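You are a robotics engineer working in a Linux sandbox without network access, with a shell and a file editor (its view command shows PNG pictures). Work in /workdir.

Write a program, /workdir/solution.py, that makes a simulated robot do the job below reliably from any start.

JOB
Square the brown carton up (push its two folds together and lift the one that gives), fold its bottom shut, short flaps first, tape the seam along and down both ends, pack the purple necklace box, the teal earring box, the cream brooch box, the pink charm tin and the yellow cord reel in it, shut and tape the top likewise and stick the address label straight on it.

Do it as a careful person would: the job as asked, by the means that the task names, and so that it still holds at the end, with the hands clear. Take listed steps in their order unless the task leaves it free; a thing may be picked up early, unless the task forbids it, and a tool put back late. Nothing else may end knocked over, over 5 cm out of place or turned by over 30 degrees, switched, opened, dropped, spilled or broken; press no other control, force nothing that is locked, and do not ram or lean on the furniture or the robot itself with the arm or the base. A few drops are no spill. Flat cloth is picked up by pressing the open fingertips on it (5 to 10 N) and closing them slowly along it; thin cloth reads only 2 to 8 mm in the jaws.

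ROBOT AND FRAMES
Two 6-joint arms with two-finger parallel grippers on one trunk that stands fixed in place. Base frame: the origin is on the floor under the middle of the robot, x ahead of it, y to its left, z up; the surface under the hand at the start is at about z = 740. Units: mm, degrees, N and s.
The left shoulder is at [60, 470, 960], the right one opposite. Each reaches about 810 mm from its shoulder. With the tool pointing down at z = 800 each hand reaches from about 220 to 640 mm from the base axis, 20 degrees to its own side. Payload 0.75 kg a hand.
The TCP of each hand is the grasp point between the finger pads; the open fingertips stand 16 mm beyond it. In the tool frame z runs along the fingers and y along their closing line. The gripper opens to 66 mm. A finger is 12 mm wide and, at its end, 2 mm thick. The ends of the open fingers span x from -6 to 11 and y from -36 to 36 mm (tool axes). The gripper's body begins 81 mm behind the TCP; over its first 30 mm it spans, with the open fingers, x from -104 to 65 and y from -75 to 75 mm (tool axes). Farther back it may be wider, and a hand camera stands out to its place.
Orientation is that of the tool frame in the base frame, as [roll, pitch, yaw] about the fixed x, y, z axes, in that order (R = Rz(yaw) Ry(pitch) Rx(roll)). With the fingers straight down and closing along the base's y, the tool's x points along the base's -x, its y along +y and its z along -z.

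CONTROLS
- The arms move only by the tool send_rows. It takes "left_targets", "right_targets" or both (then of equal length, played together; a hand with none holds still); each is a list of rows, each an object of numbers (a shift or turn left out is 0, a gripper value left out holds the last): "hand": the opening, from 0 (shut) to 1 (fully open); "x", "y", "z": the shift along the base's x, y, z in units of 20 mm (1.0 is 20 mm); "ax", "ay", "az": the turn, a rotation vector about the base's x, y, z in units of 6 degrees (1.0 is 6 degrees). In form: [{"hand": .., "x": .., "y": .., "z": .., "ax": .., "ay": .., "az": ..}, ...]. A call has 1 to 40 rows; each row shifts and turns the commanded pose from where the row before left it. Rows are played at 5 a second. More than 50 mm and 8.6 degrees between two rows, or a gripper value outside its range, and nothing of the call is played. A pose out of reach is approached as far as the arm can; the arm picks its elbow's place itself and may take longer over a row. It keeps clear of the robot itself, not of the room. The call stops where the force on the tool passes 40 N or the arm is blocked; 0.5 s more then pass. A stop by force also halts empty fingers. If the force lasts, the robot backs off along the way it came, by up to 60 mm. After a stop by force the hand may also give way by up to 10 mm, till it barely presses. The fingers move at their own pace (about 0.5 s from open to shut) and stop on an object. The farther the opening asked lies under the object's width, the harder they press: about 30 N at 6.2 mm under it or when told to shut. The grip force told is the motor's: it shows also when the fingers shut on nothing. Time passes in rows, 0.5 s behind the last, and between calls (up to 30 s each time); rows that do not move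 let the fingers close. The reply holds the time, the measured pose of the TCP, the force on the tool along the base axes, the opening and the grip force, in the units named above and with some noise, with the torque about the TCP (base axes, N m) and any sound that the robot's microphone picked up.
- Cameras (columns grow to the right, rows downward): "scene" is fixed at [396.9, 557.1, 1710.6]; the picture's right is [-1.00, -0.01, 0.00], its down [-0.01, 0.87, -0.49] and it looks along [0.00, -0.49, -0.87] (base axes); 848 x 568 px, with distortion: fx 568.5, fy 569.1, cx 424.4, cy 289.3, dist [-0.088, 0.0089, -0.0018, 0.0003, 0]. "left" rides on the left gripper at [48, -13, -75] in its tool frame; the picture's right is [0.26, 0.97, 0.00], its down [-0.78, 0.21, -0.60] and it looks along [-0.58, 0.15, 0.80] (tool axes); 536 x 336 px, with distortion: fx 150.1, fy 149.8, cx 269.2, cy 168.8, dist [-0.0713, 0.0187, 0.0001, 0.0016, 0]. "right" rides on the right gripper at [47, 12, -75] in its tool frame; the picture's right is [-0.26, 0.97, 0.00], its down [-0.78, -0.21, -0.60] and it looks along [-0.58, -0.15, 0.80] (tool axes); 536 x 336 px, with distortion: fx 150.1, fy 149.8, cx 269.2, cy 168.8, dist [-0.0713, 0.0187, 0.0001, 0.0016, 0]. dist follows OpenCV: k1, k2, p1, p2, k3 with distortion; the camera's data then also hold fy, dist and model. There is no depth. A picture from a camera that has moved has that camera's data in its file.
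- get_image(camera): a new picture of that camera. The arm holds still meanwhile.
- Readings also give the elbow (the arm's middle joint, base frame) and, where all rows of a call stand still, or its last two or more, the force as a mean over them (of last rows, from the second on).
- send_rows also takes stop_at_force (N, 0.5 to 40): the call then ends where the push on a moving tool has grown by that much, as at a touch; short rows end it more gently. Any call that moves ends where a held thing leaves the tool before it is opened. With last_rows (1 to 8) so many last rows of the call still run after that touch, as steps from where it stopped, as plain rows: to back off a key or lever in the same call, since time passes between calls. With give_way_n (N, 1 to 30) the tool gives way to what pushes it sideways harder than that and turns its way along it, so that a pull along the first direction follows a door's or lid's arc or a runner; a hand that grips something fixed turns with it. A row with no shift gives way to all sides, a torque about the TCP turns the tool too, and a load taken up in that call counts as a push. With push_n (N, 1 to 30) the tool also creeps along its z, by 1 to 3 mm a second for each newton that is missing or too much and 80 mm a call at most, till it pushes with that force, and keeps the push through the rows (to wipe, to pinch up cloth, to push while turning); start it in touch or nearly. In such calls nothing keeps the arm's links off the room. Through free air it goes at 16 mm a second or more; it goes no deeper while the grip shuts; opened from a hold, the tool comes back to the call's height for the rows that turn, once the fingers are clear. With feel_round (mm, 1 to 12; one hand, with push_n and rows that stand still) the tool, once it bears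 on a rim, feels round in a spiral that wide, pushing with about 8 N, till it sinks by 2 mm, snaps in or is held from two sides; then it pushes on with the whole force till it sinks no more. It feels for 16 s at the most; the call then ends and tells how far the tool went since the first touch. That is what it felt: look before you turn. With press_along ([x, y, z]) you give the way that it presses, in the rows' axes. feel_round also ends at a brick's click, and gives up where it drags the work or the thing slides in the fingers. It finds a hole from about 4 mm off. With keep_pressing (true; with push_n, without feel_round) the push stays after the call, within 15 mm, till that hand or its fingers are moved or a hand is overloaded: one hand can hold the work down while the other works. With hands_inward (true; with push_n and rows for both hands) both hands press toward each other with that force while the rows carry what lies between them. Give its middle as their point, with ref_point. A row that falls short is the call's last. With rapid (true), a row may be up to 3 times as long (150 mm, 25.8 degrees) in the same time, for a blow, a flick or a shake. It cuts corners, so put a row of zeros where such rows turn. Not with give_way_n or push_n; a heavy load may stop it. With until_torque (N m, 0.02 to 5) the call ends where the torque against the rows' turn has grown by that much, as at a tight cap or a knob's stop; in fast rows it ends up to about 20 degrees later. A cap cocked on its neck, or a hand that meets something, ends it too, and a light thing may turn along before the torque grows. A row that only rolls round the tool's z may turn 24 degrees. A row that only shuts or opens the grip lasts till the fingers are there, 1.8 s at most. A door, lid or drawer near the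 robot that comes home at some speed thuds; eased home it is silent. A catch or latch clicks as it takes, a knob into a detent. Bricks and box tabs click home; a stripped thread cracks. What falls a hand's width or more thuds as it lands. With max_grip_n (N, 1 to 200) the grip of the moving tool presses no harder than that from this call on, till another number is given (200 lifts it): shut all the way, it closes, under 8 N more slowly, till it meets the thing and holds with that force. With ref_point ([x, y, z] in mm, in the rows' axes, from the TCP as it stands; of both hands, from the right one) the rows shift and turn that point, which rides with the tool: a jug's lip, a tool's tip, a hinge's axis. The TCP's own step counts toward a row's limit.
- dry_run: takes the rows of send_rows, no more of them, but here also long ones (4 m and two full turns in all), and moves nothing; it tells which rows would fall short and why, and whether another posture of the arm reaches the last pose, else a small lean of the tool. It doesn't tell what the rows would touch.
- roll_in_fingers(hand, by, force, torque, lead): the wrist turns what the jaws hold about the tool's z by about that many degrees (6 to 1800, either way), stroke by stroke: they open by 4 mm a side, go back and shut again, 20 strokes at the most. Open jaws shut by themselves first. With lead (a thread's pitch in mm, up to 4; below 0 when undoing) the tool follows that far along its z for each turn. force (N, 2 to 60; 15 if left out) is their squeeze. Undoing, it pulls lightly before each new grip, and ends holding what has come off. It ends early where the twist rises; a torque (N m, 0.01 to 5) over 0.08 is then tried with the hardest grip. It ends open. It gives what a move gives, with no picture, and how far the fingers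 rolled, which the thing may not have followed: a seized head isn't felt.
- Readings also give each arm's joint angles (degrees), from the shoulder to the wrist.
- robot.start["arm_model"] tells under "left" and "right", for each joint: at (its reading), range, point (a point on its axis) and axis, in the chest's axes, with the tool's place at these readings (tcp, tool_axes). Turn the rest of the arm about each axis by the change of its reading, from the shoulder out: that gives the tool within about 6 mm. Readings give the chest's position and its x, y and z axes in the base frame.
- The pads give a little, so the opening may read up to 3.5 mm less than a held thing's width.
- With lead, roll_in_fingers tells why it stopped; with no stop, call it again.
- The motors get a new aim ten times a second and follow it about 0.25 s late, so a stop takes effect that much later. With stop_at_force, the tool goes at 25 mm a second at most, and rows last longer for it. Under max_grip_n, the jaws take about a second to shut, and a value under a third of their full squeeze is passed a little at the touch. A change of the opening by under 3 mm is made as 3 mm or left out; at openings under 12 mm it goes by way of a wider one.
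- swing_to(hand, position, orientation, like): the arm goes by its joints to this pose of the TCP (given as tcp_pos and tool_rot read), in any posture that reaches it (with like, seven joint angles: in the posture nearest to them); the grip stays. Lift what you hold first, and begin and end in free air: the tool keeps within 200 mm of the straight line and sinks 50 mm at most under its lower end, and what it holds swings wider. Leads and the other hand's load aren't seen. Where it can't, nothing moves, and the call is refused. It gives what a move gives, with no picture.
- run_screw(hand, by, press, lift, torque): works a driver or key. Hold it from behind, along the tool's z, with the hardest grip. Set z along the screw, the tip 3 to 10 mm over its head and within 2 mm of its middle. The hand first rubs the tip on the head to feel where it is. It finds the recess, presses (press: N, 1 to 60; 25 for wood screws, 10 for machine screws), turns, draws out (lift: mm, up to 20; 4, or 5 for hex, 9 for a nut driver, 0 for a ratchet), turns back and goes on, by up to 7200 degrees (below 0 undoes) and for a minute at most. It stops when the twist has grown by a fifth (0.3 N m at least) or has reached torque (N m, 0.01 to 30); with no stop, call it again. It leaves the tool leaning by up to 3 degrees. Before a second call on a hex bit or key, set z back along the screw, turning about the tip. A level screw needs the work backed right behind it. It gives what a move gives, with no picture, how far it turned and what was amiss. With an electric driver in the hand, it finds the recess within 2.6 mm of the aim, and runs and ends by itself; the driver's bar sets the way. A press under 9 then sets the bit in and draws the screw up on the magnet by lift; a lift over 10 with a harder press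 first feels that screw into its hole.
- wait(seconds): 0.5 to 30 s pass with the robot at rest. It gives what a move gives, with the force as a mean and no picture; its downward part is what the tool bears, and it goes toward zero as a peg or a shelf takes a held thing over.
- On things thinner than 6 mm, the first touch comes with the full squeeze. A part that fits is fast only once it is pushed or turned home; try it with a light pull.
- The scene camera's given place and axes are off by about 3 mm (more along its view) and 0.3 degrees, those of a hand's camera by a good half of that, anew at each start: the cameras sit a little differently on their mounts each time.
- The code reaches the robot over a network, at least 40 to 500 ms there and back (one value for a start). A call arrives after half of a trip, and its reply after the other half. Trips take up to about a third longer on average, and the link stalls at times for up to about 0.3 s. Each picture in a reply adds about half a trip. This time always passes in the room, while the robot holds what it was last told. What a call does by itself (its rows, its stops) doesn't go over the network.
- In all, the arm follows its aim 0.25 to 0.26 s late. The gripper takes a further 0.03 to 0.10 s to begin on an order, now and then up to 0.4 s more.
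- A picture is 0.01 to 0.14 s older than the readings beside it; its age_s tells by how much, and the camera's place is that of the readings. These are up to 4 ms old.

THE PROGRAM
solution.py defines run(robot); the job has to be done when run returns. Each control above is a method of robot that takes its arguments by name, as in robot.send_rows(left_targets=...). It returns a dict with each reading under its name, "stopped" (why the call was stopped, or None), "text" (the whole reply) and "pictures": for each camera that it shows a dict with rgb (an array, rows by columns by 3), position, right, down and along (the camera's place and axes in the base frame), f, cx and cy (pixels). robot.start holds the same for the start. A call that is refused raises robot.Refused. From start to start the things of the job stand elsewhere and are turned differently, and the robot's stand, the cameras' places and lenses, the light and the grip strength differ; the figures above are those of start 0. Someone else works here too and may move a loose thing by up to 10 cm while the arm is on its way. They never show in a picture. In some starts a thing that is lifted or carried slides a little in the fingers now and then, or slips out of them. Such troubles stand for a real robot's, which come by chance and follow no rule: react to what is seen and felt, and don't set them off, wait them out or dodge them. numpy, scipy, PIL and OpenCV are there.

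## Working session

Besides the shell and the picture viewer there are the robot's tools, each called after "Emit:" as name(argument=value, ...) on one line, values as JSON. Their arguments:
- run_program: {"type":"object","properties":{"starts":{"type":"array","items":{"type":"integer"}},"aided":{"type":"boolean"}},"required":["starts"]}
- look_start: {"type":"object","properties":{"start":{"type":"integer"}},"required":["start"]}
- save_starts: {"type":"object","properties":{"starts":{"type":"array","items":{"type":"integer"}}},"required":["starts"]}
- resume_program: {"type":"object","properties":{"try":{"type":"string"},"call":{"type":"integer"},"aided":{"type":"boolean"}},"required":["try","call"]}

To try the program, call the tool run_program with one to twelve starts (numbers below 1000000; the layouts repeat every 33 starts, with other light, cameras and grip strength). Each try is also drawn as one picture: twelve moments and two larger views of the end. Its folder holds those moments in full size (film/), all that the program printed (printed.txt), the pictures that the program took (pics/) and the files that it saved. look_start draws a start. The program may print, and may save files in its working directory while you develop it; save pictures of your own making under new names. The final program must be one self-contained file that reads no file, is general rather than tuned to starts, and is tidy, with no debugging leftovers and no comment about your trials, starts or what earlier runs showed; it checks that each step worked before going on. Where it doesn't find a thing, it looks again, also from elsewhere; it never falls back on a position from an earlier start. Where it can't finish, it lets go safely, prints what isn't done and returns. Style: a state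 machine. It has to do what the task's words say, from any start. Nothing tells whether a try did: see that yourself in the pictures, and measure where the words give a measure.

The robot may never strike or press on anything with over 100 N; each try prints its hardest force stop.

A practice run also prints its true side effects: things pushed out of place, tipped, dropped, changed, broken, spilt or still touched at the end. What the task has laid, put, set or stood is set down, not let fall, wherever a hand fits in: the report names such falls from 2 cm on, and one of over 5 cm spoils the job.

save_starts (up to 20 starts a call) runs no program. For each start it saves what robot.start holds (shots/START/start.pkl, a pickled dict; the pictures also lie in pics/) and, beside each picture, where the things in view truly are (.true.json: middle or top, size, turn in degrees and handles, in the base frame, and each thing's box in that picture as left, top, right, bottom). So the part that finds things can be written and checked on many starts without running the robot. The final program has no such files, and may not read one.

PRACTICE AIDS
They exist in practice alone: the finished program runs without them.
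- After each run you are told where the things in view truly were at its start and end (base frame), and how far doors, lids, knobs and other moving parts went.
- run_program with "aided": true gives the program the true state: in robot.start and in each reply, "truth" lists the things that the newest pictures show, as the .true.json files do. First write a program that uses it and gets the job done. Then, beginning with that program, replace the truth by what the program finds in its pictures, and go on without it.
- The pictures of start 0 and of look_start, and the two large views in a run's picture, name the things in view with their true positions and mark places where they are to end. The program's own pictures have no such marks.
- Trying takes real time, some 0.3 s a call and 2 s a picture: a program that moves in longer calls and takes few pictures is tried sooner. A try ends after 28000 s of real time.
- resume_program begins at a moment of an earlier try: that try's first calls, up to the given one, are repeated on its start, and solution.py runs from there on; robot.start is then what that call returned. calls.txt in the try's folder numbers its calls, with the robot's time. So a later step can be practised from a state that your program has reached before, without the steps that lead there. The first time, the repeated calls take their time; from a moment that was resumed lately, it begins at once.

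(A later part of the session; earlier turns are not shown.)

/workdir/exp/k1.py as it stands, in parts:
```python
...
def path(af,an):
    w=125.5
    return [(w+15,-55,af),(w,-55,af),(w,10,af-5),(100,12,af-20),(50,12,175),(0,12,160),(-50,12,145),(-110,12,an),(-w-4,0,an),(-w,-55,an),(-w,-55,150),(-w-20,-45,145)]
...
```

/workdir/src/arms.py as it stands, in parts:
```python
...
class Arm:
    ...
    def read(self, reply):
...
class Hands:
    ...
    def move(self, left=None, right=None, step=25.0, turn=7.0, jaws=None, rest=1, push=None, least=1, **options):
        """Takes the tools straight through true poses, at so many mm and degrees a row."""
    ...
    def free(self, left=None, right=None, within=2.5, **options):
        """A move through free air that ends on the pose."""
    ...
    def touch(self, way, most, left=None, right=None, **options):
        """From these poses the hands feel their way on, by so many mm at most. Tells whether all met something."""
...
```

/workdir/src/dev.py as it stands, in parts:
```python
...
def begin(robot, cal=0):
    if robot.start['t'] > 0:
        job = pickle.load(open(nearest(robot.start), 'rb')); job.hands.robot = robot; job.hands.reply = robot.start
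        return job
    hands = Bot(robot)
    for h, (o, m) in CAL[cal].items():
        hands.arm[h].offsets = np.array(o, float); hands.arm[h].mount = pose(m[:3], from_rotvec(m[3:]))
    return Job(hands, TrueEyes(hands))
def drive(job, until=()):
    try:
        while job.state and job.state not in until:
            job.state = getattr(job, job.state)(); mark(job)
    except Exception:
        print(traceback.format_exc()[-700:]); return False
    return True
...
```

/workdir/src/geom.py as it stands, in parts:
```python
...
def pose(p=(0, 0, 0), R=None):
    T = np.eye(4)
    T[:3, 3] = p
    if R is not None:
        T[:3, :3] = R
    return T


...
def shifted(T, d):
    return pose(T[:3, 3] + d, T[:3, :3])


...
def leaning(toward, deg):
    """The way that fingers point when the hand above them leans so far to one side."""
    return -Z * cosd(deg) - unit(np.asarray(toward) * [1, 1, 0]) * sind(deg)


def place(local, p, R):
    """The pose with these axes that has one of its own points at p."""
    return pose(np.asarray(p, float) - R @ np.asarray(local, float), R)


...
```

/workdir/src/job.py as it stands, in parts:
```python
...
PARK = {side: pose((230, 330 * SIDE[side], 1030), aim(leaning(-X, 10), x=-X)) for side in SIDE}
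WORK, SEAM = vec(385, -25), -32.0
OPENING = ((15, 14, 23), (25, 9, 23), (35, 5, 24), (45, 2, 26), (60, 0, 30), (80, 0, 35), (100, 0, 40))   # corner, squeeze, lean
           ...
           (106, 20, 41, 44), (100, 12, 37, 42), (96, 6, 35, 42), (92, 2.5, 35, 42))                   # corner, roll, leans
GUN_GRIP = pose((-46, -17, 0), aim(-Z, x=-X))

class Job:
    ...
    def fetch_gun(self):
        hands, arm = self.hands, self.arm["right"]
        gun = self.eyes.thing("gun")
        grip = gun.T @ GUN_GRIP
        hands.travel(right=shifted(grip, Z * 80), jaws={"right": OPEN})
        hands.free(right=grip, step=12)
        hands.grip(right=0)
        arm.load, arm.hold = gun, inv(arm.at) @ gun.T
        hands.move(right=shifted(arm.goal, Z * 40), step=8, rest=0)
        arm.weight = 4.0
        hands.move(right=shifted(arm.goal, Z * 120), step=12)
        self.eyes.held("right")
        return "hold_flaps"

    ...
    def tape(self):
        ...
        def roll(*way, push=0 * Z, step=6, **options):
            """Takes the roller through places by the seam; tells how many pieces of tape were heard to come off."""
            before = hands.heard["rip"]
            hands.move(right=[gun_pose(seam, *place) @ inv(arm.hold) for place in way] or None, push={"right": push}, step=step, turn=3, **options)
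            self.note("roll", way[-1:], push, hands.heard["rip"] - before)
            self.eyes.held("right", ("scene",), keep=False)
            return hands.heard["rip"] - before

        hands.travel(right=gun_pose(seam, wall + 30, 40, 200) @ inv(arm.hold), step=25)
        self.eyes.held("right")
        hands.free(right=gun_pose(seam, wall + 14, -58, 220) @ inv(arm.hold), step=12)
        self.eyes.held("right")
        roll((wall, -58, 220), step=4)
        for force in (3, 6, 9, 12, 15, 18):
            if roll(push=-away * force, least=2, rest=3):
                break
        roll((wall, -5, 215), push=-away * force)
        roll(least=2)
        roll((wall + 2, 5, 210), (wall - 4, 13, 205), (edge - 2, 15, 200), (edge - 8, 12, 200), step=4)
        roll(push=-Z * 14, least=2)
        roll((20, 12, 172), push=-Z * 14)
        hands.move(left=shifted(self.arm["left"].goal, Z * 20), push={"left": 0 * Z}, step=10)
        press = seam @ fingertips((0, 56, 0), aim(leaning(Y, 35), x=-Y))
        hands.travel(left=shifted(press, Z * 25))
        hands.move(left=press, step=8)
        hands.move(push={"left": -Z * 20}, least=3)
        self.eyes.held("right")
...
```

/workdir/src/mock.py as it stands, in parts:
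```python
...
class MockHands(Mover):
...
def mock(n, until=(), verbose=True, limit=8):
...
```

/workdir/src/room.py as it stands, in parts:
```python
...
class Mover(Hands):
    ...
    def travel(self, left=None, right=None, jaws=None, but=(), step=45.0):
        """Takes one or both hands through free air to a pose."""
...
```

```bash
cd /workdir/src; cat dev.py mock.py; cat ../solution.py; cat ../exp/press.py ../exp/k1.py
```

```text
"""Development helpers: resumable state, truth, printing."""
import pickle, os, time, json, sys, traceback
from job import *
from scipy.optimize import least_squares
np.set_printoptions(precision=1, suppress=True, linewidth=200, legacy='1.25')
CAL = {0: dict(left=([-0.5,-0.4,0.4,2.0,-0.6,0.8],[-2.2,-0.4,1.5,-0.6,-0.3,-2.2]), right=([-1.1,0,0.1,3.2,-1.2,0.5],[3.7,1.9,-1.5,-0.3,-0.8,1.2]))}
NAMES = {'purple necklace box':'necklace box','teal earring box':'earring box','cream brooch box':'brooch box','pink charm tin':'charm tin','yellow cord reel':'cord reel','grey project board':'board','red tape gun':'gun','address label':'label'}
fm = lambda v, m='%.0f': ','.join(m % x for x in np.ravel(v))
def key(r):
    return '/workdir/states/%s_%s_%s.pkl' % (r['t'], '_'.join(map(str, r['left_tcp_pos'])), '_'.join(map(str, r['right_tcp_pos'])))
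def nearest(r):
    want = np.array([r['t'], *r['left_tcp_pos'], *r['right_tcp_pos']]); c = []
    for f in os.listdir('/workdir/states'):
        d = np.abs(np.array(f[:-4].split('_'), float) - want)
        if d[0] < 0.35 and d[1:].max() < 1.2: c.append((round(d[0], 1) + (d[1:].max() > 0.55), -os.path.getmtime('/workdir/states/' + f), f))
    return '/workdir/states/' + min(c)[2]
def txt(a):
    if isinstance(a, dict): return '{' + ' '.join(f'{str(k)[:1]}:{txt(v)}' for k, v in a.items()) + '}'
    if isinstance(a, np.ndarray): return fm(a, '%.1f')
    if isinstance(a, float): return '%.1f' % a
    return str(a)
class Bot(Mover):
    n = 0
    def __getstate__(s): return {k: v for k, v in s.__dict__.items() if k not in ('robot', 'reply')}
    def call(s, name, **kw):
        s.n += 1
        if not hasattr(s, 'heard'): s.heard = collections.Counter()
        r = super().call(name, **kw)
        for l in r['text'].split('\n'):
            if 'heard' in l and 'rip' not in l: print(f'    [{s.n}]', l)
        return r
    def play(s, *a, **kw):
        r = super().play(*a, **kw)
        if r: print(f'    [{s.n}] STOP', r[:400 if 'FULL' in os.environ else 90])
        return r
    def show(s, tag='', hands='lr'):
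        out = f'  [{s.n}] {tag}'
        for h in SIDE:
            if h[0] not in hands: continue
            a = s.arm[h]; T = a.at; G = a.goal
            out += f' | {h[0].upper()} p={fm(T[:3,3])} e={fm(T[:3,3]-G[:3,3])} r={fm(to_rotvec(T[:3,:3]@G[:3,:3].T))} F={fm(a.force)} j={a.jaws:.0f}'
        print(out)
def gun_true(t, prior):
    c = np.array(t['centre']); h = np.array(t['handles'][0]) - c
    def res(v):
        R = from_rotvec(v) @ prior[:3, :3]
        return np.r_[R @ vec(-93.2, -17, 0) - h, np.degrees(np.arccos(np.clip(R[2, 2], -1, 1))) - t['tilt'], wrap(heading(R[:, 0]) - t['yaw']) * np.hypot(*R[:2, 0]), v * 0.05]
    return pose(c, from_rotvec(least_squares(res, vec(.1, .1, .1)).x) @ prior[:3, :3])
def carton_true(truth, guess=None):
    if guess is None:
        t = truth['brown carton']; A = rot(Z, t['yaw'] + 180) @ X; guess = Carton(pose(t['centre'], np.column_stack([A, Z, np.cross(A, Z)])))
    c = guess.copy(); T0 = c.T; obs = []
    for k, t in truth.items():
        if not k.startswith('brown carton') or 'inside' in k: continue
        w = k.split()[2:]
        if not w: obs.append(('wall', 'front', t))
        elif w[1] == 'wall':
            obs.append(('wall', w[0], t)); c.corner = t['now'] if w[0] != 'back' else 180 - t['now']
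        else:
            e = TOP if w[1] == 'top' else BOTTOM; c.flaps[e, w[0]] = t['now']; obs.append((e, w[0], t))
    if not obs: return c
    def res(v):
        c.T = pose(T0[:3, 3] + v[:3], from_rotvec(v[3:]) @ T0[:3, :3]); r = [v * 0.003]
        for e, w, t in obs:
            if e == 'wall': r.append(c.wall(w)[:3, 3] - t['centre'])
            else:
                F = c.flap(e, w); r += [F[:3, 3] - t['pivot'], apply(F, Z * FLAP / 2) - t['centre'], 60 * np.cross(F[:3, 0], t['axis'])]
        return np.concatenate(r)
    s = least_squares(res, np.ones(6) * 0.01); r = res(s.x); c.err = np.abs(r[6:]).max()
    return c
def ctxt(c): return f'c={fm(c.T[:3,3])} x={fm(c.T[:3,0],"%.2f")} z={fm(c.T[:3,2],"%.2f")} th={c.corner:.1f} B={fm([c.flaps[BOTTOM,w] for w in WALLS])} T={fm([c.flaps[TOP,w] for w in WALLS])}'
def true_things(truth):
    out = {}
    for k, t in truth.items():
        if k not in NAMES: continue
        n = NAMES[k]; out[n] = Thing(n, pose(t['centre'], rot(Z, t['yaw'] + 90 * (n == 'label'))), SHAPES[n]); out[n].tilt = t.get('tilt', 0)
        if n == 'label': out['feeder'] = Thing('feeder', out[n].T, SHAPES['feeder'])
    return out
class TrueEyes:
    def __init__(s, hands): s.hands = hands; s.things = hands.room.things; s.truth = {}
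    def look(s, cams=('scene',), name=None):
        s.truth = {}
        for cam in cams:
            r = s.hands.call('get_image', camera=cam); p = r['pictures'][cam]
            s.truth.update({t['name']: t for t in r.get('truth', [])})
            nm = f'{s.hands.n:04d}{cam[0]}' + ('_' + str(name) if name else '')
            cv2.imwrite(nm + '.png', p['rgb'][..., ::-1])
            pickle.dump(dict(pic=p, truth=r.get('truth'), arm=s.hands.arm, things=s.things), open(nm + '.pkl', 'wb'))
        return s.truth
    def survey(s):
        t = s.look(('scene', 'left', 'right')); s.things.update(true_things(t)); s.things['carton'] = carton_true(t)
    def carton(s, cams=('scene',), name=None, keep=True):
        was = s.things['carton']; c = carton_true(s.look(cams, name), was); d = gap(was.T, c.T)
        if keep: s.things['carton'] = c
        print(f'    [{s.hands.n}] {name or ""}', ctxt(c), 'off %.0f/%.0f' % d)
        return c
    def thing(s, name):
        t = true_things(s.look(('scene', 'left', 'right')))
        if name in t: s.things[name].T = t[name].T
        return s.things[name]
    def held(s, side, cams=None, name=None, keep=True):
        arm = s.hands.arm[side]; t = s.look(cams or ('scene', side), name); was = arm.at @ arm.hold
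        if arm.load.name == 'gun':
            if 'red tape gun' not in t: print('    no gun'); return
            G = gun_true(t['red tape gun'], was); d = inv(was) @ G; S = seam_frame(s.things['carton']); L = inv(S) @ G
            print(f'    [{s.hands.n}] {name or ""} gun off', fm(to_rotvec(d[:3, :3])), fm(d[:3, 3]), 'roller', fm(apply(L, ROLLER)), 'slant %.0f' % (np.degrees(np.arctan2(L[0, 0], L[2, 0])) % 360), 'axis', fm(L[[0, 2], 2] * 57.3), 'j=%.0f' % arm.jaws)
            if keep: arm.hold = inv(arm.at) @ G
def note(s, *a): print(f'    [{s.hands.n}]', *map(txt, a))
Job.note = note
def mark(job):
    """makes a moment that can be resumed"""
    job.hands.move(jaws={'left': job.arm['left'].opening}, rest=0)
    pickle.dump(job, open(key(job.hands.reply), 'wb'))
    print(f'[{job.hands.n}] t={job.hands.reply["t"]:.0f} {job.state}')
def begin(robot, cal=0):
    if robot.start['t'] > 0:
        job = pickle.load(open(nearest(robot.start), 'rb')); job.hands.robot = robot; job.hands.reply = robot.start
        return job
    hands = Bot(robot)
    for h, (o, m) in CAL[cal].items():
        hands.arm[h].offsets = np.array(o, float); hands.arm[h].mount = pose(m[:3], from_rotvec(m[3:]))
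    return Job(hands, TrueEyes(hands))
def drive(job, until=()):
    try:
        while job.state and job.state not in until:
            job.state = getattr(job, job.state)(); mark(job)
    except Exception:
        print(traceback.format_exc()[-700:]); return False
    return True
CAMS = dict(left=([48, -13, -75], [[0.26, 0.97, 0], [-0.78, 0.21, -0.6], [-0.58, 0.15, 0.8]]), right=([47, 12, -75], [[-0.26, 0.97, 0], [-0.78, -0.21, -0.6], [-0.58, -0.15, 0.8]]))
def camera_pose(h, p, target, up=Z, low=22):
    """tool pose with the camera at p, the target `low` degrees above the picture's middle"""
    u, _, vt = np.linalg.svd(np.column_stack(CAMS[h][1])); C = u @ vt @ rot(X, low)
    a = unit(target - p); d = unit(-up + a * (up @ a)); W = np.column_stack([np.cross(d, a), d, a])
    return place(CAMS[h][0], p, W @ C.T)
"""A kinematic stand-in for the robot, to check reach and clearance offline."""
from dev import *
class MockHands(Mover):
    n = 0; rows = 0
    def __init__(s, start):
        s.robot = None; s.reply = dict(start, text=''); s.arm = {side: Arm(side, start) for side in SIDE}; s.room = Room(s.arm); s.worst = {}; s.heard = collections.Counter()
    def play(s, joints, jaws, lag=1.0, **o):
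        for side, v in jaws.items(): s.arm[side].opening = v
        s.n += 1; s.rows += len(next(iter(joints.values()))) + 3
        for side, run in joints.items():
            a = s.arm[side]; Q = np.array([q for q, p in run])
            s.keep('ease ' + side[0], s.room.ease(side, Q))
            s.keep('jump ' + side[0], 40 - np.abs(np.diff(np.vstack([a.aimed, Q]), axis=0)).max())
            names = {}
            for b in s.room.boxes(('carton', 'table')): names.setdefault(b.name, []).append(b)
            s.keep('self ' + side[0], s.room.clearance(side, Q, []).min())
            for n, bs in names.items(): s.keep(n + ' ' + side[0], s.room.clearance(side, Q, bs, most=20).min() if s.room.clearance(side, Q, [], most=20).min() >= 20 else 99)
            o = other(side); Qo = [q for q, p in joints[o]] if o in joints else [s.arm[o].aimed] * len(Q)
            s.keep('arms', min(s.room.clearance(side, Q[i], body(s.arm[o], Qo[i]))[0] for i in range(0, len(Q), 2)))
        for side, run in joints.items():
            a = s.arm[side]; a.aimed = run[-1][0].copy(); a.q = a.aimed.copy(); a.raw = forward(side, a.q)[0]; a.push = run[-1][1]
            a.jaws = a.opening; a.lost = False
        s.heard.update(rip=3, snap=1)
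    def keep(s, k, v): s.worst[k] = min(s.worst.get(k, 99), v)
    def show(s, *a, **k): pass
class MockEyes:
    def __init__(s, hands, truth): s.hands = hands; s.things = hands.room.things; s.truth = truth
    def survey(s): s.things.update(true_things(s.truth)); s.things['carton'] = carton_true(s.truth)
    def carton(s, *a, **k): return s.things['carton']
    def thing(s, name): return s.things[name]
    def held(s, *a, **k): pass
def layout(n):
    out = {}
    f = f'/workdir/layouts/{n}.json'
    if os.path.exists(f): return json.load(open(f))
    for cam in ('scene', 'left', 'right'):
        for t in json.load(open(f'/workdir/shots/{n}/pics/000_{cam}.true.json'))['things']: out[t['name']] = t
    out.setdefault('red tape gun', dict(centre=[440, -305, 769], yaw=0))
    return out
def mock(n, until=(), verbose=True, limit=8):
    hands = MockHands(pickle.load(open(f'/workdir/shots/{n}/start.pkl', 'rb'))); job = Job(hands, MockEyes(hands, layout(n))); job.note = lambda *a: None
    hands.room.things.update(true_things(layout(n)))
    while job.state and job.state not in until:
        hands.worst = {}; st = job.state; t = time.time(); r0 = hands.rows
        try: job.state = getattr(job, st)()
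        except Trouble as e: print(n, st, 'TROUBLE', e); break
        bad = {k: round(v) for k, v in hands.worst.items() if v < (limit if k[:4] != 'ease' else 2)}
        if verbose or bad: print(n, st, bad, '%.1fs cpu, %.0f s' % (time.time() - t, (hands.rows - r0) / 5) if verbose else '')
    return job
if __name__ == '__main__':
    for n in eval(sys.argv[1]): mock(n, sys.argv[2].split(',') if len(sys.argv) > 2 else (), len(sys.argv) > 3)
import sys; sys.path[:0]=['/workdir/src','/workdir/exp']
from press import *
def run(robot):
    j=begin(robot); press(j,185)
from dev import *
def press(j,al):
    hands,eyes,arm=j.hands,j.eyes,j.arm['right']; S=seam_frame(j.carton); u=S[:3,0]; E=113.5
    P=lambda a,h,s: gun_pose(S,a,h,s)@inv(arm.hold)
    hands.free(right=P(E+22,-45,al),step=12); eyes.held('right',('scene',))
    for d in (-4,4,12,20,28,36,44,36,28,20,12,4,-4):
        hands.move(right=P(E+12-d,-45,al),step=4,rest=2)
        t=eyes.look().get('red tape gun'); was=arm.at@arm.hold; G=gun_true(t,was) if t else was
        print(d,'F %.1f'%(arm.force@u),'T %.2f'%(arm.torque@S[:3,1]),'dq',fm(arm.q-arm.aimed,'%.1f'),'piv',fm(to_rotvec((inv(was)@G)[:3,:3])),'rol',fm(apply(inv(S)@G,ROLLER)),'j %.1f g %.0f'%(arm.jaws,arm.squeeze),'rip',hands.heard['rip'])
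import sys; sys.path[:0]=['/workdir/src']
from mock import *
hands=MockHands(pickle.load(open('/workdir/shots/0/start.pkl','rb'))); room=hands.room; arm=hands.arm['right']
room.things['feeder']=Thing('feeder',pose((400,-430,815)),SHAPES['feeder'])
def grip(lam,rev):
    R=aim(leaning(-X,lam),x=X if rev else -X); return place((-4,0,16) if rev else (9,0,16),(-38 if lam>15 else -50,-17,-27),R)
def path(af,an):
    w=125.5
    return [(w+15,-55,af),(w,-55,af),(w,10,af-5),(100,12,af-20),(50,12,175),(0,12,160),(-50,12,145),(-110,12,an),(-w-4,0,an),(-w,-55,an),(-w,-55,150),(-w-20,-45,145)]
for lam,rev in ((0,0),(15,0),(30,0),(0,1),(30,1),(40,1)):
    g=grip(lam,rev); arm.hold=inv(g); arm.load=Thing('gun',np.eye(4),SHAPES['gun']); arm.opening=22
    for af,an in ((200,125),(220,125)):
        out=[]
        for sm in range(-60,21,10):
            for x in range(350,471,20):
                for y in range(-90,31,20):
                    r=99
                    for top in (844,918):
                        S=pose((x,y,top),rot(Z,sm)); way=[gun_pose(S,*p)@g for p in path(af,an)]
                        Q=[arm.solve(T) for T in way]
                        if any(q is None for q in Q): r=-99; break
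                        Q=np.array(Q)
                        if np.abs(np.diff(Q,axis=0)).max()>70: r=-98; break
                        r=min(r,room.ease('right',Q),Q[:,4].min()-15)
                        if r>0: r=min(r,room.clearance('right',Q,room.boxes()).min())
                    if r>0: out.append((round(r),sm,x,y))
        print(lam,rev,af,an,len(out),sorted(out)[::-1][:7])
```

View /workdir/start0/pics/000_scene.png

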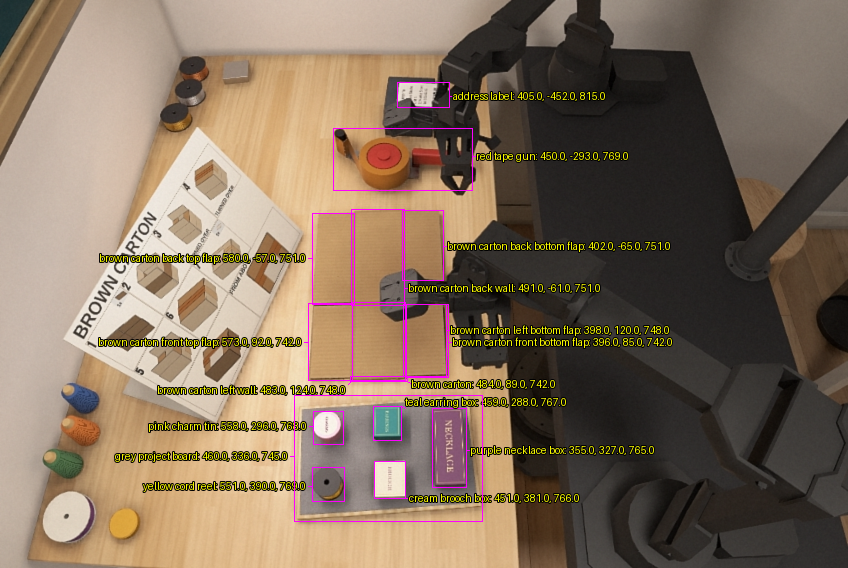

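```bash
cd /workdir; ls runs/056_start0 runs/056_start0/pics | head -80; cat runs/056_start0/printed.txt | tail -30; cat mont.py; cat src/vision0.py src/camtools.py
```

```text
runs/056_start0:
0041s.pkl
0041s.png
0050s.pkl
0050s.png
0058s.pkl
0058s.png
0066s.pkl
0066s.png
0074s.pkl
0074s.png
0076s.pkl
0076s.png
0077l.pkl
0077l.png
0078r.pkl
0078r.png
0084s.pkl
0084s.png
0085r.pkl
0085r.png
0090s.pkl
0090s.png
calls.txt
film
film.png
pics
printed.txt
solution.py

runs/056_start0/pics:
056_scene.json
056_scene.png
068_scene.json
068_scene.png
078_scene.json
078_scene.png
088_scene.json
088_scene.png
097_scene.json
097_scene.png
099_scene.json
099_scene.png
100_left.json
100_left.png
101_right.json
101_right.png
108_scene.json
108_scene.png
109_right.json
109_right.png
115_scene.json
115_scene.png
    [28] pinched {l:744.1 r:745.7} {l:491.1,162.2,744.3 r:376.3,-181.5,762.9}
    [29] 15 {l:488.4,161.7,766.4 r:374.0,-180.7,764.4}
    [30] 25 {l:486.8,159.1,782.7 r:375.1,-178.6,778.9}
    [31] 35 {l:488.7,155.6,797.6 r:377.2,-174.7,794.5}
    [32] 45 {l:489.2,150.7,813.8 r:379.2,-167.8,811.0}
    [33] 60 {l:487.2,144.9,832.4 r:384.4,-159.9,831.7}
    [34] 80 {l:481.9,129.3,858.1 r:388.6,-143.5,855.9}
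    [35] 100 {l:473.0,105.9,878.7 r:397.7,-121.5,878.2}
    [41]  c=489,-53,819 x=-0.00,1.00,0.00 z=1.00,0.00,-0.00 th=87.5 B=0,0,0,0 T=0,0,0,0 off 3/0
[42] t=89 stand_up
    [50]  c=346,-17,866 x=0.03,1.00,0.00 z=-0.00,0.00,-1.00 th=92.0 B=0,-1,0,-0 T=0,0,0,0 off 4/2
[51] t=116 fold_short
    [58]  c=345,-19,866 x=0.03,1.00,-0.00 z=-0.00,-0.00,-1.00 th=89.4 B=0,96,0,93 T=0,0,0,0 off 3/0
[59] t=137 turn
    [66]  c=385,-27,866 x=-0.97,0.26,-0.00 z=0.00,-0.00,-1.00 th=87.4 B=-1,96,0,93 T=1,0,0,0 off 2/0
[67] t=157 fold_long
    [74]  c=386,-27,866 x=-0.97,0.26,0.00 z=-0.00,0.00,-1.00 th=87.4 B=48,96,48,93 T=1,0,0,0 off 1/0
[75] t=178 fetch_gun
    [85]  gun off -1,3,1 1,-4,-2 roller 281,-262,-0 slant 93 axis 3,57 j=22
[86] t=193 hold_flaps
    [90]  c=386,-27,866 x=-0.97,0.26,0.00 z=-0.00,-0.00,-1.00 th=87.4 B=90,96,90,93 T=1,0,0,0 off 0/0
[91] t=208 tape
#!/usr/bin/env python3
"""mont.py out cols scale file[:x0,y0,x1,y1] ..."""
import sys, cv2, numpy as np, os
out, cols, sc = sys.argv[1], int(sys.argv[2]), float(sys.argv[3])
ims=[]
for f in sys.argv[4:]:
    crop=None
    if ':' in f: f,c=f.split(':'); crop=list(map(int,c.split(',')))
    im=cv2.imread(f)
    if im is None: print('missing',f); continue
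    if crop: im=im[crop[1]:crop[3],crop[0]:crop[2]]
    im=cv2.resize(im,None,fx=sc,fy=sc,interpolation=cv2.INTER_CUBIC if sc>=1 else cv2.INTER_AREA)
    cv2.putText(im,os.path.basename(f)[:-4],(4,14),0,0.5,(0,255,255),1)
    ims.append(im)
h=max(i.shape[0] for i in ims); w=max(i.shape[1] for i in ims)
rows=(len(ims)+cols-1)//cols
W=np.zeros((rows*h,cols*w,3),np.uint8)
for k,im in enumerate(ims): W[(k//cols)*h:(k//cols)*h+im.shape[0],(k%cols)*w:(k%cols)*w+im.shape[1]]=im
cv2.imwrite('/workdir/v/'+out+'.png',W)
from geom import *

FINGER = np.array([[x, y, z] for z, xs, ys in ((16, (-4, 9), (0, 2)), (-36, (-27, 23), (3, 24)), (-75, (-27, 23), (5, 26)))
                   for x in xs for y in ys], float)


def finger_points(opening):
    return [(FINGER + [0, opening / 2, 0]) * [1, s, 1] for s in (1, -1)]


class View:
    """One picture with its lens, its place and the pixels that the robot hides."""

    def __init__(self, picture):
        self.rgb = np.ascontiguousarray(picture["rgb"], np.uint8)
        self.f = vec(picture["f"], picture.get("fy", picture["f"]))
        self.c = vec(picture["cx"], picture["cy"])
        self.dist = np.array(picture.get("dist", np.zeros(5)), float)
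        u, _, vt = np.linalg.svd(np.column_stack([picture["right"], picture["down"], picture["along"]]))
        self.T = pose(picture["position"], u @ vt)
        self.h, self.w = self.rgb.shape[:2]
        self.free = np.ones((self.h, self.w), np.uint8)
        self.lab = cv2.GaussianBlur(cv2.cvtColor(self.rgb.astype(np.float32) / 255, cv2.COLOR_RGB2Lab), (0, 0), 0.6)

    def project(self, P, T=None):
        Q = apply(inv(self.T if T is None else T), P)
        z = np.maximum(Q[..., 2], 1.0)
        x, y = Q[..., 0] / z, Q[..., 1] / z
        k1, k2, p1, p2, k3 = self.dist
        r = np.minimum(x * x + y * y, 5.0)
        g = 1 + r * (k1 + r * (k2 + r * k3))
        return np.stack([x * g + 2 * p1 * x * y + p2 * (r + 2 * x * x), y * g + p1 * (r + 2 * y * y) + 2 * p2 * x * y], -1) * self.f + self.c

    def rays(self, uv, T=None):
        K = np.array([[self.f[0], 0, self.c[0]], [0, self.f[1], self.c[1]], [0, 0, 1]])
        n = cv2.undistortPointsIter(np.asarray(uv, float).reshape(-1, 1, 2), K, self.dist, None, None, (3, 40, 1e-8))
        return np.column_stack([n.reshape(-1, 2), np.ones(len(n))]) @ (self.T if T is None else T)[:3, :3].T

    def on_level(self, uv, z):
        d = self.rays(uv)
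        return self.T[:3, 3] + d * ((z - self.T[2, 3]) / d[:, 2])[:, None]

    def sees(self, uv, margin=3):
        u, v = np.round(np.clip(uv, -1e4, 1e4)).astype(int).T
        ok = (u >= margin) & (v >= margin) & (u < self.w - margin) & (v < self.h - margin)
        ok[ok] = self.free[v[ok], u[ok]] > 0
        return ok

    def sample(self, uv, image=None):
        uv = np.asarray(uv, np.float32)
        flat = uv.reshape(-1, uv.shape[-2], 2)
        out = cv2.remap(self.lab if image is None else image, flat[..., 0], flat[..., 1], cv2.INTER_LINEAR, borderMode=cv2.BORDER_REPLICATE)
        return out.reshape(uv.shape[:-1] + out.shape[2:])

    def profiles(self, uv, normal, reach, step=0.5):
        """Colour gradient across each edge point, from -reach to reach pixels."""
        s = np.arange(-reach - 1, reach + 1 + step / 2, step)
        along = normal[:, ::-1] * [1, -1]
        line = uv[:, None] + normal[:, None] * s[None, :, None]
        colour = sum(self.sample(line + along[:, None] * k) for k in (-2, -1, 0, 1, 2)) / 5
        k = int(round(1 / step))
        return s[k:-k], (colour[:, 2 * k:] - colour[:, :-2 * k]) / 2
from geom import *
import pickle
def K(p): return np.array([[p['f'],0,p['cx']],[0,p.get('fy',p['f']),p['cy']],[0,0,1.]])
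def campose(p):
    R=np.column_stack([p['right'],p['down'],p['along']]); u,_,vt=np.linalg.svd(R)
    return pose(p['position'],u@vt)
def project(p,P,T=None):
    T=campose(p) if T is None else T
    Q=apply(inv(T),np.asarray(P,float).reshape(-1,3))
    x=Q[:,0]/Q[:,2]; y=Q[:,1]/Q[:,2]; k1,k2,p1,p2,k3=p.get('dist',np.zeros(5))
    r=x*x+y*y; g=1+k1*r+k2*r*r+k3*r**3
    return np.column_stack([p['f']*(x*g+2*p1*x*y+p2*(r+2*x*x))+p['cx'],p.get('fy',p['f'])*(y*g+p1*(r+2*y*y)+2*p2*x*y)+p['cy']])
def ray(p,uv,T=None):
    T=campose(p) if T is None else T
    n=cv2.undistortPointsIter(np.asarray(uv,float).reshape(-1,1,2),K(p),np.asarray(p['dist']),None,None,(3,50,1e-9)).reshape(-1,2)
    return np.column_stack([n,np.ones(len(n))])@T[:3,:3].T
def on_plane(p,uv,z,T=None):
    T=campose(p) if T is None else T
    d=ray(p,uv,T); return T[:3,3]+d*((z-T[2,3])/d[:,2])[:,None]
def ortho(p,F,xr,yr,s,grid=20,T=None):
    """view of the plane z=0 of frame F; image right = +x, up = +y"""
    xs=np.arange(xr[0],xr[1],1/s); ys=np.arange(yr[1],yr[0],-1/s)
    gx,gy=np.meshgrid(xs,ys); P=apply(F,np.stack([gx,gy,0*gx],-1).reshape(-1,3))
    uv=project(p,P,T).reshape(*gx.shape,2).astype(np.float32)
    im=cv2.remap(p['rgb'][...,::-1],uv[...,0],uv[...,1],cv2.INTER_CUBIC).copy()
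    if grid:
        o=im.copy()
        for x in range(int(np.ceil(xr[0]/grid))*grid,xr[1],grid):
            u=int((x-xr[0])*s); cv2.line(o,(u,0),(u,o.shape[0]),(255,255,0),1); cv2.putText(im,str(x),(u+1,10),0,0.35,(255,0,0),1)
        for y in range(int(np.ceil(yr[0]/grid))*grid,yr[1],grid):
            u=int((yr[1]-y)*s); cv2.line(o,(0,u),(o.shape[1],u),(255,255,0),1); cv2.putText(im,str(y),(0,u-1),0,0.35,(255,0,0),1)
        im=cv2.addWeighted(im,0.75,o,0.25,0)
    return im
def load(f): return pickle.load(open(f,'rb'))
```

```bash
cd /workdir/src; python3 - <<'E'
import re
s=open('job.py').read()
s=s.replace("WORK, SEAM = vec(385, -25), -32.0","WORK, SEAM = vec(370, -20), -30.0")
s=s.replace("GUN_GRIP = pose((-46, -17, 0), aim(-Z, x=-X))","GUN_GRIP = place((-4, 0, 16), (-38, -17, -26), aim(leaning(-X, 40), x=X))")
s=s.replace("""        hands.travel(right=shifted(grip, Z * 80), jaws={"right": OPEN})
        hands.free(right=grip, step=12)
""","""        hands.travel(right=shifted(grip, Z * 70), jaws={"right": OPEN})
        hands.free(right=shifted(grip, Z * 10), step=12)
        hands.touch(-Z, 20, right=shifted(grip, Z * 6))
        hands.move(right=shifted(arm.at, Z * 1.5), step=4)
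""")
s=s.replace("-58, 220)","-58, 202)").replace("(wall, -5, 215)","(wall, -5, 200)").replace("(wall + 2, 5, 210), (wall - 4, 13, 205), (edge - 2, 15, 200), (edge - 8, 12, 200)","(wall + 2, 5, 198), (wall - 4, 13, 195), (edge - 2, 15, 192), (edge - 8, 12, 190)")
s=s.replace("wall + 30, 40, 200","wall + 30, 40, 190")
open('job.py','w').write(s)
E
python3 - <<'E'
import sys; sys.path.insert(0,'/workdir/src')
from mock import *
MockHands.touch=lambda s,way,most,left=None,right=None,**o: s.move(left=left,right=right) or True
mock(0,('flip',))
E
```

```text
0 survey {} 0.1s cpu, 2 s
0 make_room {} 2.5s cpu, 12 s
0 square {} 1.1s cpu, 49 s
0 stand_up {} 1.7s cpu, 27 s
0 fold_short {} 0.4s cpu, 18 s
0 turn {} 0.3s cpu, 14 s
0 fold_long {} 0.4s cpu, 16 s
0 fetch_gun {'gun r': -10} 0.2s cpu, 14 s
0 hold_flaps {} 0.1s cpu, 9 s
0 tape {} 1.3s cpu, 65 s
0 return_gun {} 0.4s cpu, 17 s
```

```bash
cd /workdir; cat > solution.py <<'E'
import sys; sys.path[:0]=['/workdir/src','/workdir/exp']
from dev import *
def run(robot):
    j=begin(robot); drive(j,('flip',))
E
```

```text
(no output)
```

Emit:
resume_program(try="056_start0", call=59, aided=true)

```text
start 0: the program ran to its end; ended at 270 s after 70 calls; force stops 0; side effects: order gun is still touched; picture: runs/062_start0/film.png
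truly, at the start (base frame, mm): brown carton middle [484.0, 89.0, 742.0], turned -87.0 degrees; purple necklace box middle [355.0, 327.0, 765.0], turned 92.0 degrees; teal earring box middle [459.0, 288.0, 767.0], turned 92.0 degrees; cream brooch box middle [451.0, 381.0, 766.0], turned 92.0 degrees; pink charm tin middle [558.0, 296.0, 768.0], turned 95.0 degrees; yellow cord reel middle [551.0, 390.0, 769.0], turned 95.0 degrees; address label middle [405.0, -452.0, 815.0], turned -93.0 degrees; brown carton back bottom flap middle [402.0, -65.0, 751.0], turned to 0.0 degrees (shut 90.0, open 0.0); brown carton back wall middle [491.0, -61.0, 751.0], turned to 178.0 degrees (shut 90.0, open 0.0); brown carton front bottom flap middle [396.0, 85.0, 742.0], turned to 0.0 degrees (shut 90.0, open 0.0); brown carton left bottom flap middle [398.0, 120.0, 748.0], turned to 0.0 degrees (shut 90.0, open 0.0); brown carton back top flap middle [580.0, -57.0, 751.0], turned to 0.0 degrees (shut 90.0, open 0.0); brown carton left wall middle [483.0, 124.0, 748.0], turned to 2.0 degrees (shut 90.0, open 0.0); red tape gun middle [450.0, -293.0, 769.0], turned -3.0 degrees; grey project board middle [460.0, 336.0, 745.0], turned 95.0 degrees; brown carton front top flap middle [573.0, 92.0, 742.0], turned to 0.0 degrees (shut 90.0, open 0.0)
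truly, at the end (base frame, mm): brown carton middle [301.0, -124.0, 866.0], turned -30.0 degrees; purple necklace box middle [355.0, 327.0, 765.0], turned 92.0 degrees; brown carton inside top [339.0, -57.0, 911.0], turned -30.0 degrees; teal earring box middle [459.0, 288.0, 767.0], turned 92.0 degrees; cream brooch box middle [451.0, 381.0, 766.0], turned 92.0 degrees; pink charm tin middle [558.0, 296.0, 768.0], turned 95.0 degrees; yellow cord reel middle [551.0, 390.0, 769.0], turned 95.0 degrees; address label middle [405.0, -452.0, 815.0], turned -93.0 degrees; brown carton left bottom flap middle [276.0, -23.0, 907.0], turned to 99.0 degrees (shut 90.0, open 0.0); brown carton front bottom flap middle [319.0, -91.0, 917.0], turned to 90.6 degrees (shut 90.0, open 0.0); red tape gun middle [388.0, -87.0, 1079.0], turned -37.0 degrees; brown carton left wall middle [244.0, -3.0, 866.0], turned to 87.7 degrees (shut 90.0, open 0.0); brown carton back bottom flap middle [381.0, 6.0, 955.0], turned to 1.5 degrees (shut 90.0, open 0.0); brown carton back wall middle [381.0, 7.0, 866.0], turned to 92.3 degrees (shut 90.0, open 0.0); brown carton right bottom flap middle [406.0, -94.0, 911.0], turned to 93.3 degrees (shut 90.0, open 0.0); brown carton left top flap middle [244.0, -3.0, 781.0], turned to 0.0 degrees (shut 90.0, open 0.0)
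truly, parts that move: brown carton back bottom flap turns from 90 (shut) to 0 (open) degrees: 0 at the start, 0 to 1.5 on the way, 1.5 at the end; brown carton back wall turns from 90 (shut) to 0 (open) degrees: 178 at the start, 45 to 178 on the way, 92.3 at the end; brown carton front bottom flap turns from 90 (shut) to 0 (open) degrees: 0 at the start, -0.3 to 90.6 on the way, 90.6 at the end; brown carton left bottom flap turns from 90 (shut) to 0 (open) degrees: 0 at the start, -1.2 to 158.9 on the way, 99 at the end; brown carton back top flap turns from 90 (shut) to 0 (open) degrees: 0 at the start, -5.4 to 0.3 on the way, -1 at the end; brown carton left wall turns from 90 (shut) to 0 (open) degrees: 2 at the start, 2 to 135 on the way, 87.7 at the end; brown carton front top flap turns from 90 (shut) to 0 (open) degrees: 0 at the start, 0 to 6.2 on the way, 1.3 at the end; brown carton left top flap turns from 90 (shut) to 0 (open) degrees: 0 at the start, 0 to 0 on the way, 0 at the end
,93 T=1,0,-1,0 off 43/1
[76] t=177 fetch_gun
    [92]  gun off -3,6,0 3,1,-3 roller 361,-133,-8 slant 97 axis 4,57 j=22
[93] t=206 hold_flaps
    [97]  c=341,-60,866 x=-0.87,0.50,0.00 z=-0.00,0.00,-1.00 th=87.5 B=90,95,2,93 T=1,0,-1,0 off 3/0
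[98] t=221 tape
    [101]  gun off 2,1,-0 2,-1,3 roller 154,3,40 slant 190 axis -2,-1 j=22
    [104]  gun off 3,0,-0 1,-1,-0 roller 138,3,-59 slant 202 axis -3,1 j=22
    [105] roll ((125.5, -58, 202),) 0.0,0.0,0.0 0
    [106]  gun off -2,-0,-0 -0,0,-0 roller 127,-3,-62 slant 202 axis 2,0 j=22
    [107] roll () -2.6,1.5,-0.0 0
    [108]  gun off -1,-0,0 0,-0,0 roller 127,-3,-64 slant 201 axis 2,0 j=22
    [109] roll () -5.2,3.0,-0.0 0
    [110]  gun off -2,-1,1 -0,1,1 roller 127,-4,-65 slant 200 axis 3,0 j=22
    [111] roll () -7.8,4.5,-0.0 0
    [112]  gun off -2,-1,2 -1,2,0 roller 128,-2,-67 slant 198 axis 4,-0 j=22
    [113] roll () -10.4,5.9,-0.0 0
    [114]  gun off -3,-1,3 -0,2,0 roller 127,-4,-68 slant 198 axis 6,-0 j=22
    [115] roll () -13.0,7.4,-0.0 0
    [116]  gun off -1,-2,5 -1,4,1 roller 128,-3,-71 slant 196 axis 5,1 j=23
    [117] roll () -15.6,8.9,-0.0 0
    [118]  gun off -4,-3,7 -2,6,1 roller 128,-7,-73 slant 194 axis 8,2 j=23
    [119] roll ((125.5, -5, 200),) -15.6,8.9,-0.0 0
    [120]  gun off -6,-5,7 -4,6,2 roller 127,-11,-13 slant 192 axis 12,3 j=23
    [121] roll () 0.0,0.0,0.0 0
    [122]  gun off -5,-0,4 0,3,-0 roller 134,-2,-9 slant 196 axis 5,-1 j=22
    [123] roll ((105.5, 12, 190),) 0.0,0.0,0.0 0
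    [124]  gun off -4,-0,2 -1,3,0 roller 113,-5,9 slant 188 axis 3,0 j=22
    [125] roll () -0.0,-0.0,-14.0 0
    [126]  gun off -3,-0,2 -1,3,1 roller 113,-6,9 slant 188 axis 3,0 j=22
    [127] roll ((20, 12, 172),) -0.0,-0.0,-14.0 0
    [128]  gun off -7,-1,3 -3,5,0 roller 33,-11,11 slant 169 axis 6,3 j=22
last):
  File "/workdir/src/dev.py", line 126, in drive
    job.state = getattr(job, job.state)(); mark(job)
                ~~~~~~~~~~~~~~~~~~~~~~~^^
  File "/workdir/src/job.py", line 305, in tape
    hands.travel(left=shifted(press, Z * 25))
    ~~~~~~~~~~~~^^^^^^^^^^^^^^^^^^^^^^^^^^^^^
  File "/workdir/src/room.py", line 159, in travel
    routes[side] = room.route(side, goals[side], boxes + body(self.arm[other(side)], at[other(side)]))
                   ~~~~~~~~~~^^^^^^^^^^^^^^^^^^^^^^^^^^^^^^^^^^^^^^^^^^^^^^^^^^^^^^^^^^^^^^^^^^^^^^^^^
  File "/workdir/src/room.py", line 119, in route
    raise Trouble(f"the {side} arm finds no clear way")
arms.Trouble: the left arm finds no clear way
```

```bash
cd /workdir; head -20 runs/062_start0/printed.txt; ls runs/062_start0/*.png | head -30
```

```text
    [66]  c=365,-21,866 x=-0.86,0.51,0.00 z=-0.00,-0.00,-1.00 th=87.4 B=-0,95,0,93 T=1,0,0,0 off 5/1
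[67] t=155 fold_long
    [75]  c=343,-57,866 x=-0.87,0.49,-0.00 z=0.00,-0.00,-1.00 th=87.5 B=48,95,2,93 T=1,0,-1,0 off 43/1
[76] t=177 fetch_gun
    [92]  gun off -3,6,0 3,1,-3 roller 361,-133,-8 slant 97 axis 4,57 j=22
[93] t=206 hold_flaps
    [97]  c=341,-60,866 x=-0.87,0.50,0.00 z=-0.00,0.00,-1.00 th=87.5 B=90,95,2,93 T=1,0,-1,0 off 3/0
[98] t=221 tape
    [101]  gun off 2,1,-0 2,-1,3 roller 154,3,40 slant 190 axis -2,-1 j=22
    [104]  gun off 3,0,-0 1,-1,-0 roller 138,3,-59 slant 202 axis -3,1 j=22
    [105] roll ((125.5, -58, 202),) 0.0,0.0,0.0 0
    [106]  gun off -2,-0,-0 -0,0,-0 roller 127,-3,-62 slant 202 axis 2,0 j=22
    [107] roll () -2.6,1.5,-0.0 0
    [108]  gun off -1,-0,0 0,-0,0 roller 127,-3,-64 slant 201 axis 2,0 j=22
    [109] roll () -5.2,3.0,-0.0 0
    [110]  gun off -2,-1,1 -0,1,1 roller 127,-4,-65 slant 200 axis 3,0 j=22
    [111] roll () -7.8,4.5,-0.0 0
    [112]  gun off -2,-1,2 -1,2,0 roller 128,-2,-67 slant 198 axis 4,-0 j=22
    [113] roll () -10.4,5.9,-0.0 0
    [114]  gun off -3,-1,3 -0,2,0 roller 127,-4,-68 slant 198 axis 6,-0 j=22
runs/062_start0/0066s.png
runs/062_start0/0075s.png
runs/062_start0/0077s.png
runs/062_start0/0078l.png
runs/062_start0/0079r.png
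runs/062_start0/0091s.png
runs/062_start0/0092r.png
runs/062_start0/0097s.png
runs/062_start0/0100s.png
runs/062_start0/0101r.png
runs/062_start0/0103s.png
runs/062_start0/0104r.png
runs/062_start0/0106s.png
runs/062_start0/0108s.png
runs/062_start0/0110s.png
runs/062_start0/0112s.png
runs/062_start0/0114s.png
runs/062_start0/0116s.png
runs/062_start0/0118s.png
runs/062_start0/0120s.png
runs/062_start0/0122s.png
runs/062_start0/0124s.png
runs/062_start0/0126s.png
runs/062_start0/0128s.png
runs/062_start0/film.png
```

View /workdir/runs/062_start0/film.png

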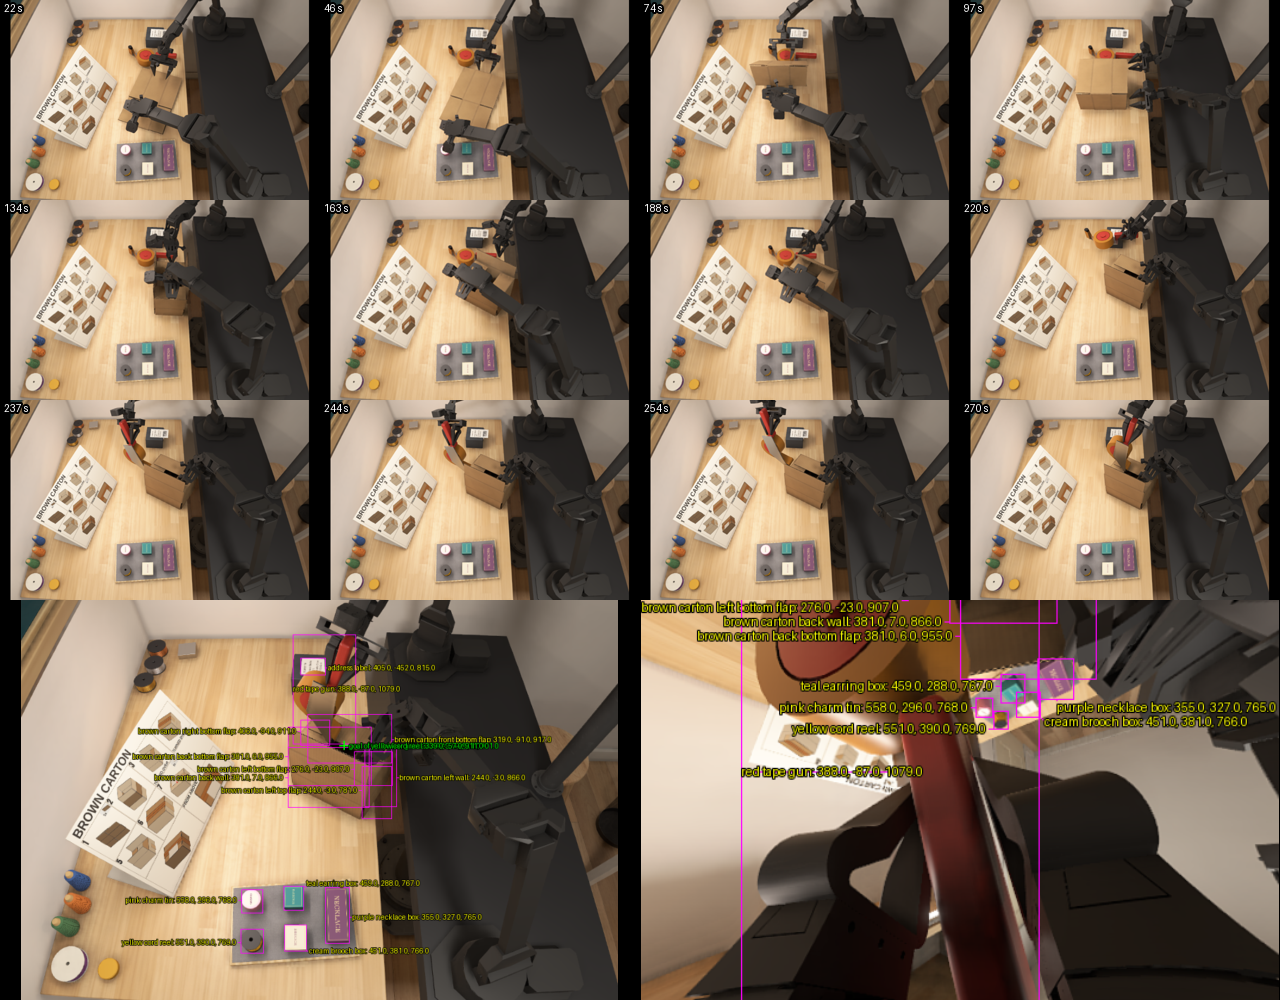

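```bash
cd /workdir; sed -n 60,80p runs/062_start0/calls.txt | cut -c1-200; ls runs/062_start0/film; python3 mont.py m 2 1.6 runs/062_start0/0066s.png:250,120,650,420 runs/062_start0/film/*163*.png:250,120,650,420 runs/062_start0/0075s.png:250,120,650,420  runs/062_start0/0097s.png:250,120,650,420
```

```text
60 141.8 s send_rows
61 143.8 s send_rows
62 145.7 s send_rows
63 150.5 s send_rows
64 152.3 s send_rows
65 153.8 s send_rows
66 154.1 s get_image
67 155.4 s send_rows
68 158.7 s send_rows
69 160.5 s send_rows
70 161.8 s send_rows
71 163.0 s send_rows
72 171.1 s send_rows
73 174.1 s send_rows
74 175.8 s send_rows
75 176.1 s get_image
76 177.4 s send_rows
77 177.7 s get_image
78 178.2 s get_image
79 178.7 s get_image
80 187.8 s send_rows
00_22s.png
01_46s.png
02_74s.png
03_97s.png
04_134s.png
05_163s.png
06_188s.png
07_220s.png
08_237s.png
09_244s.png
10_254s.png
11_270s.png
missing runs/062_start0/film/*163*.png[ WARN:0@0.019] global loadsave.cpp:275 findDecoder imread_('runs/062_start0/film/*163*.png'): can't open/read file: check file path/integrity
```

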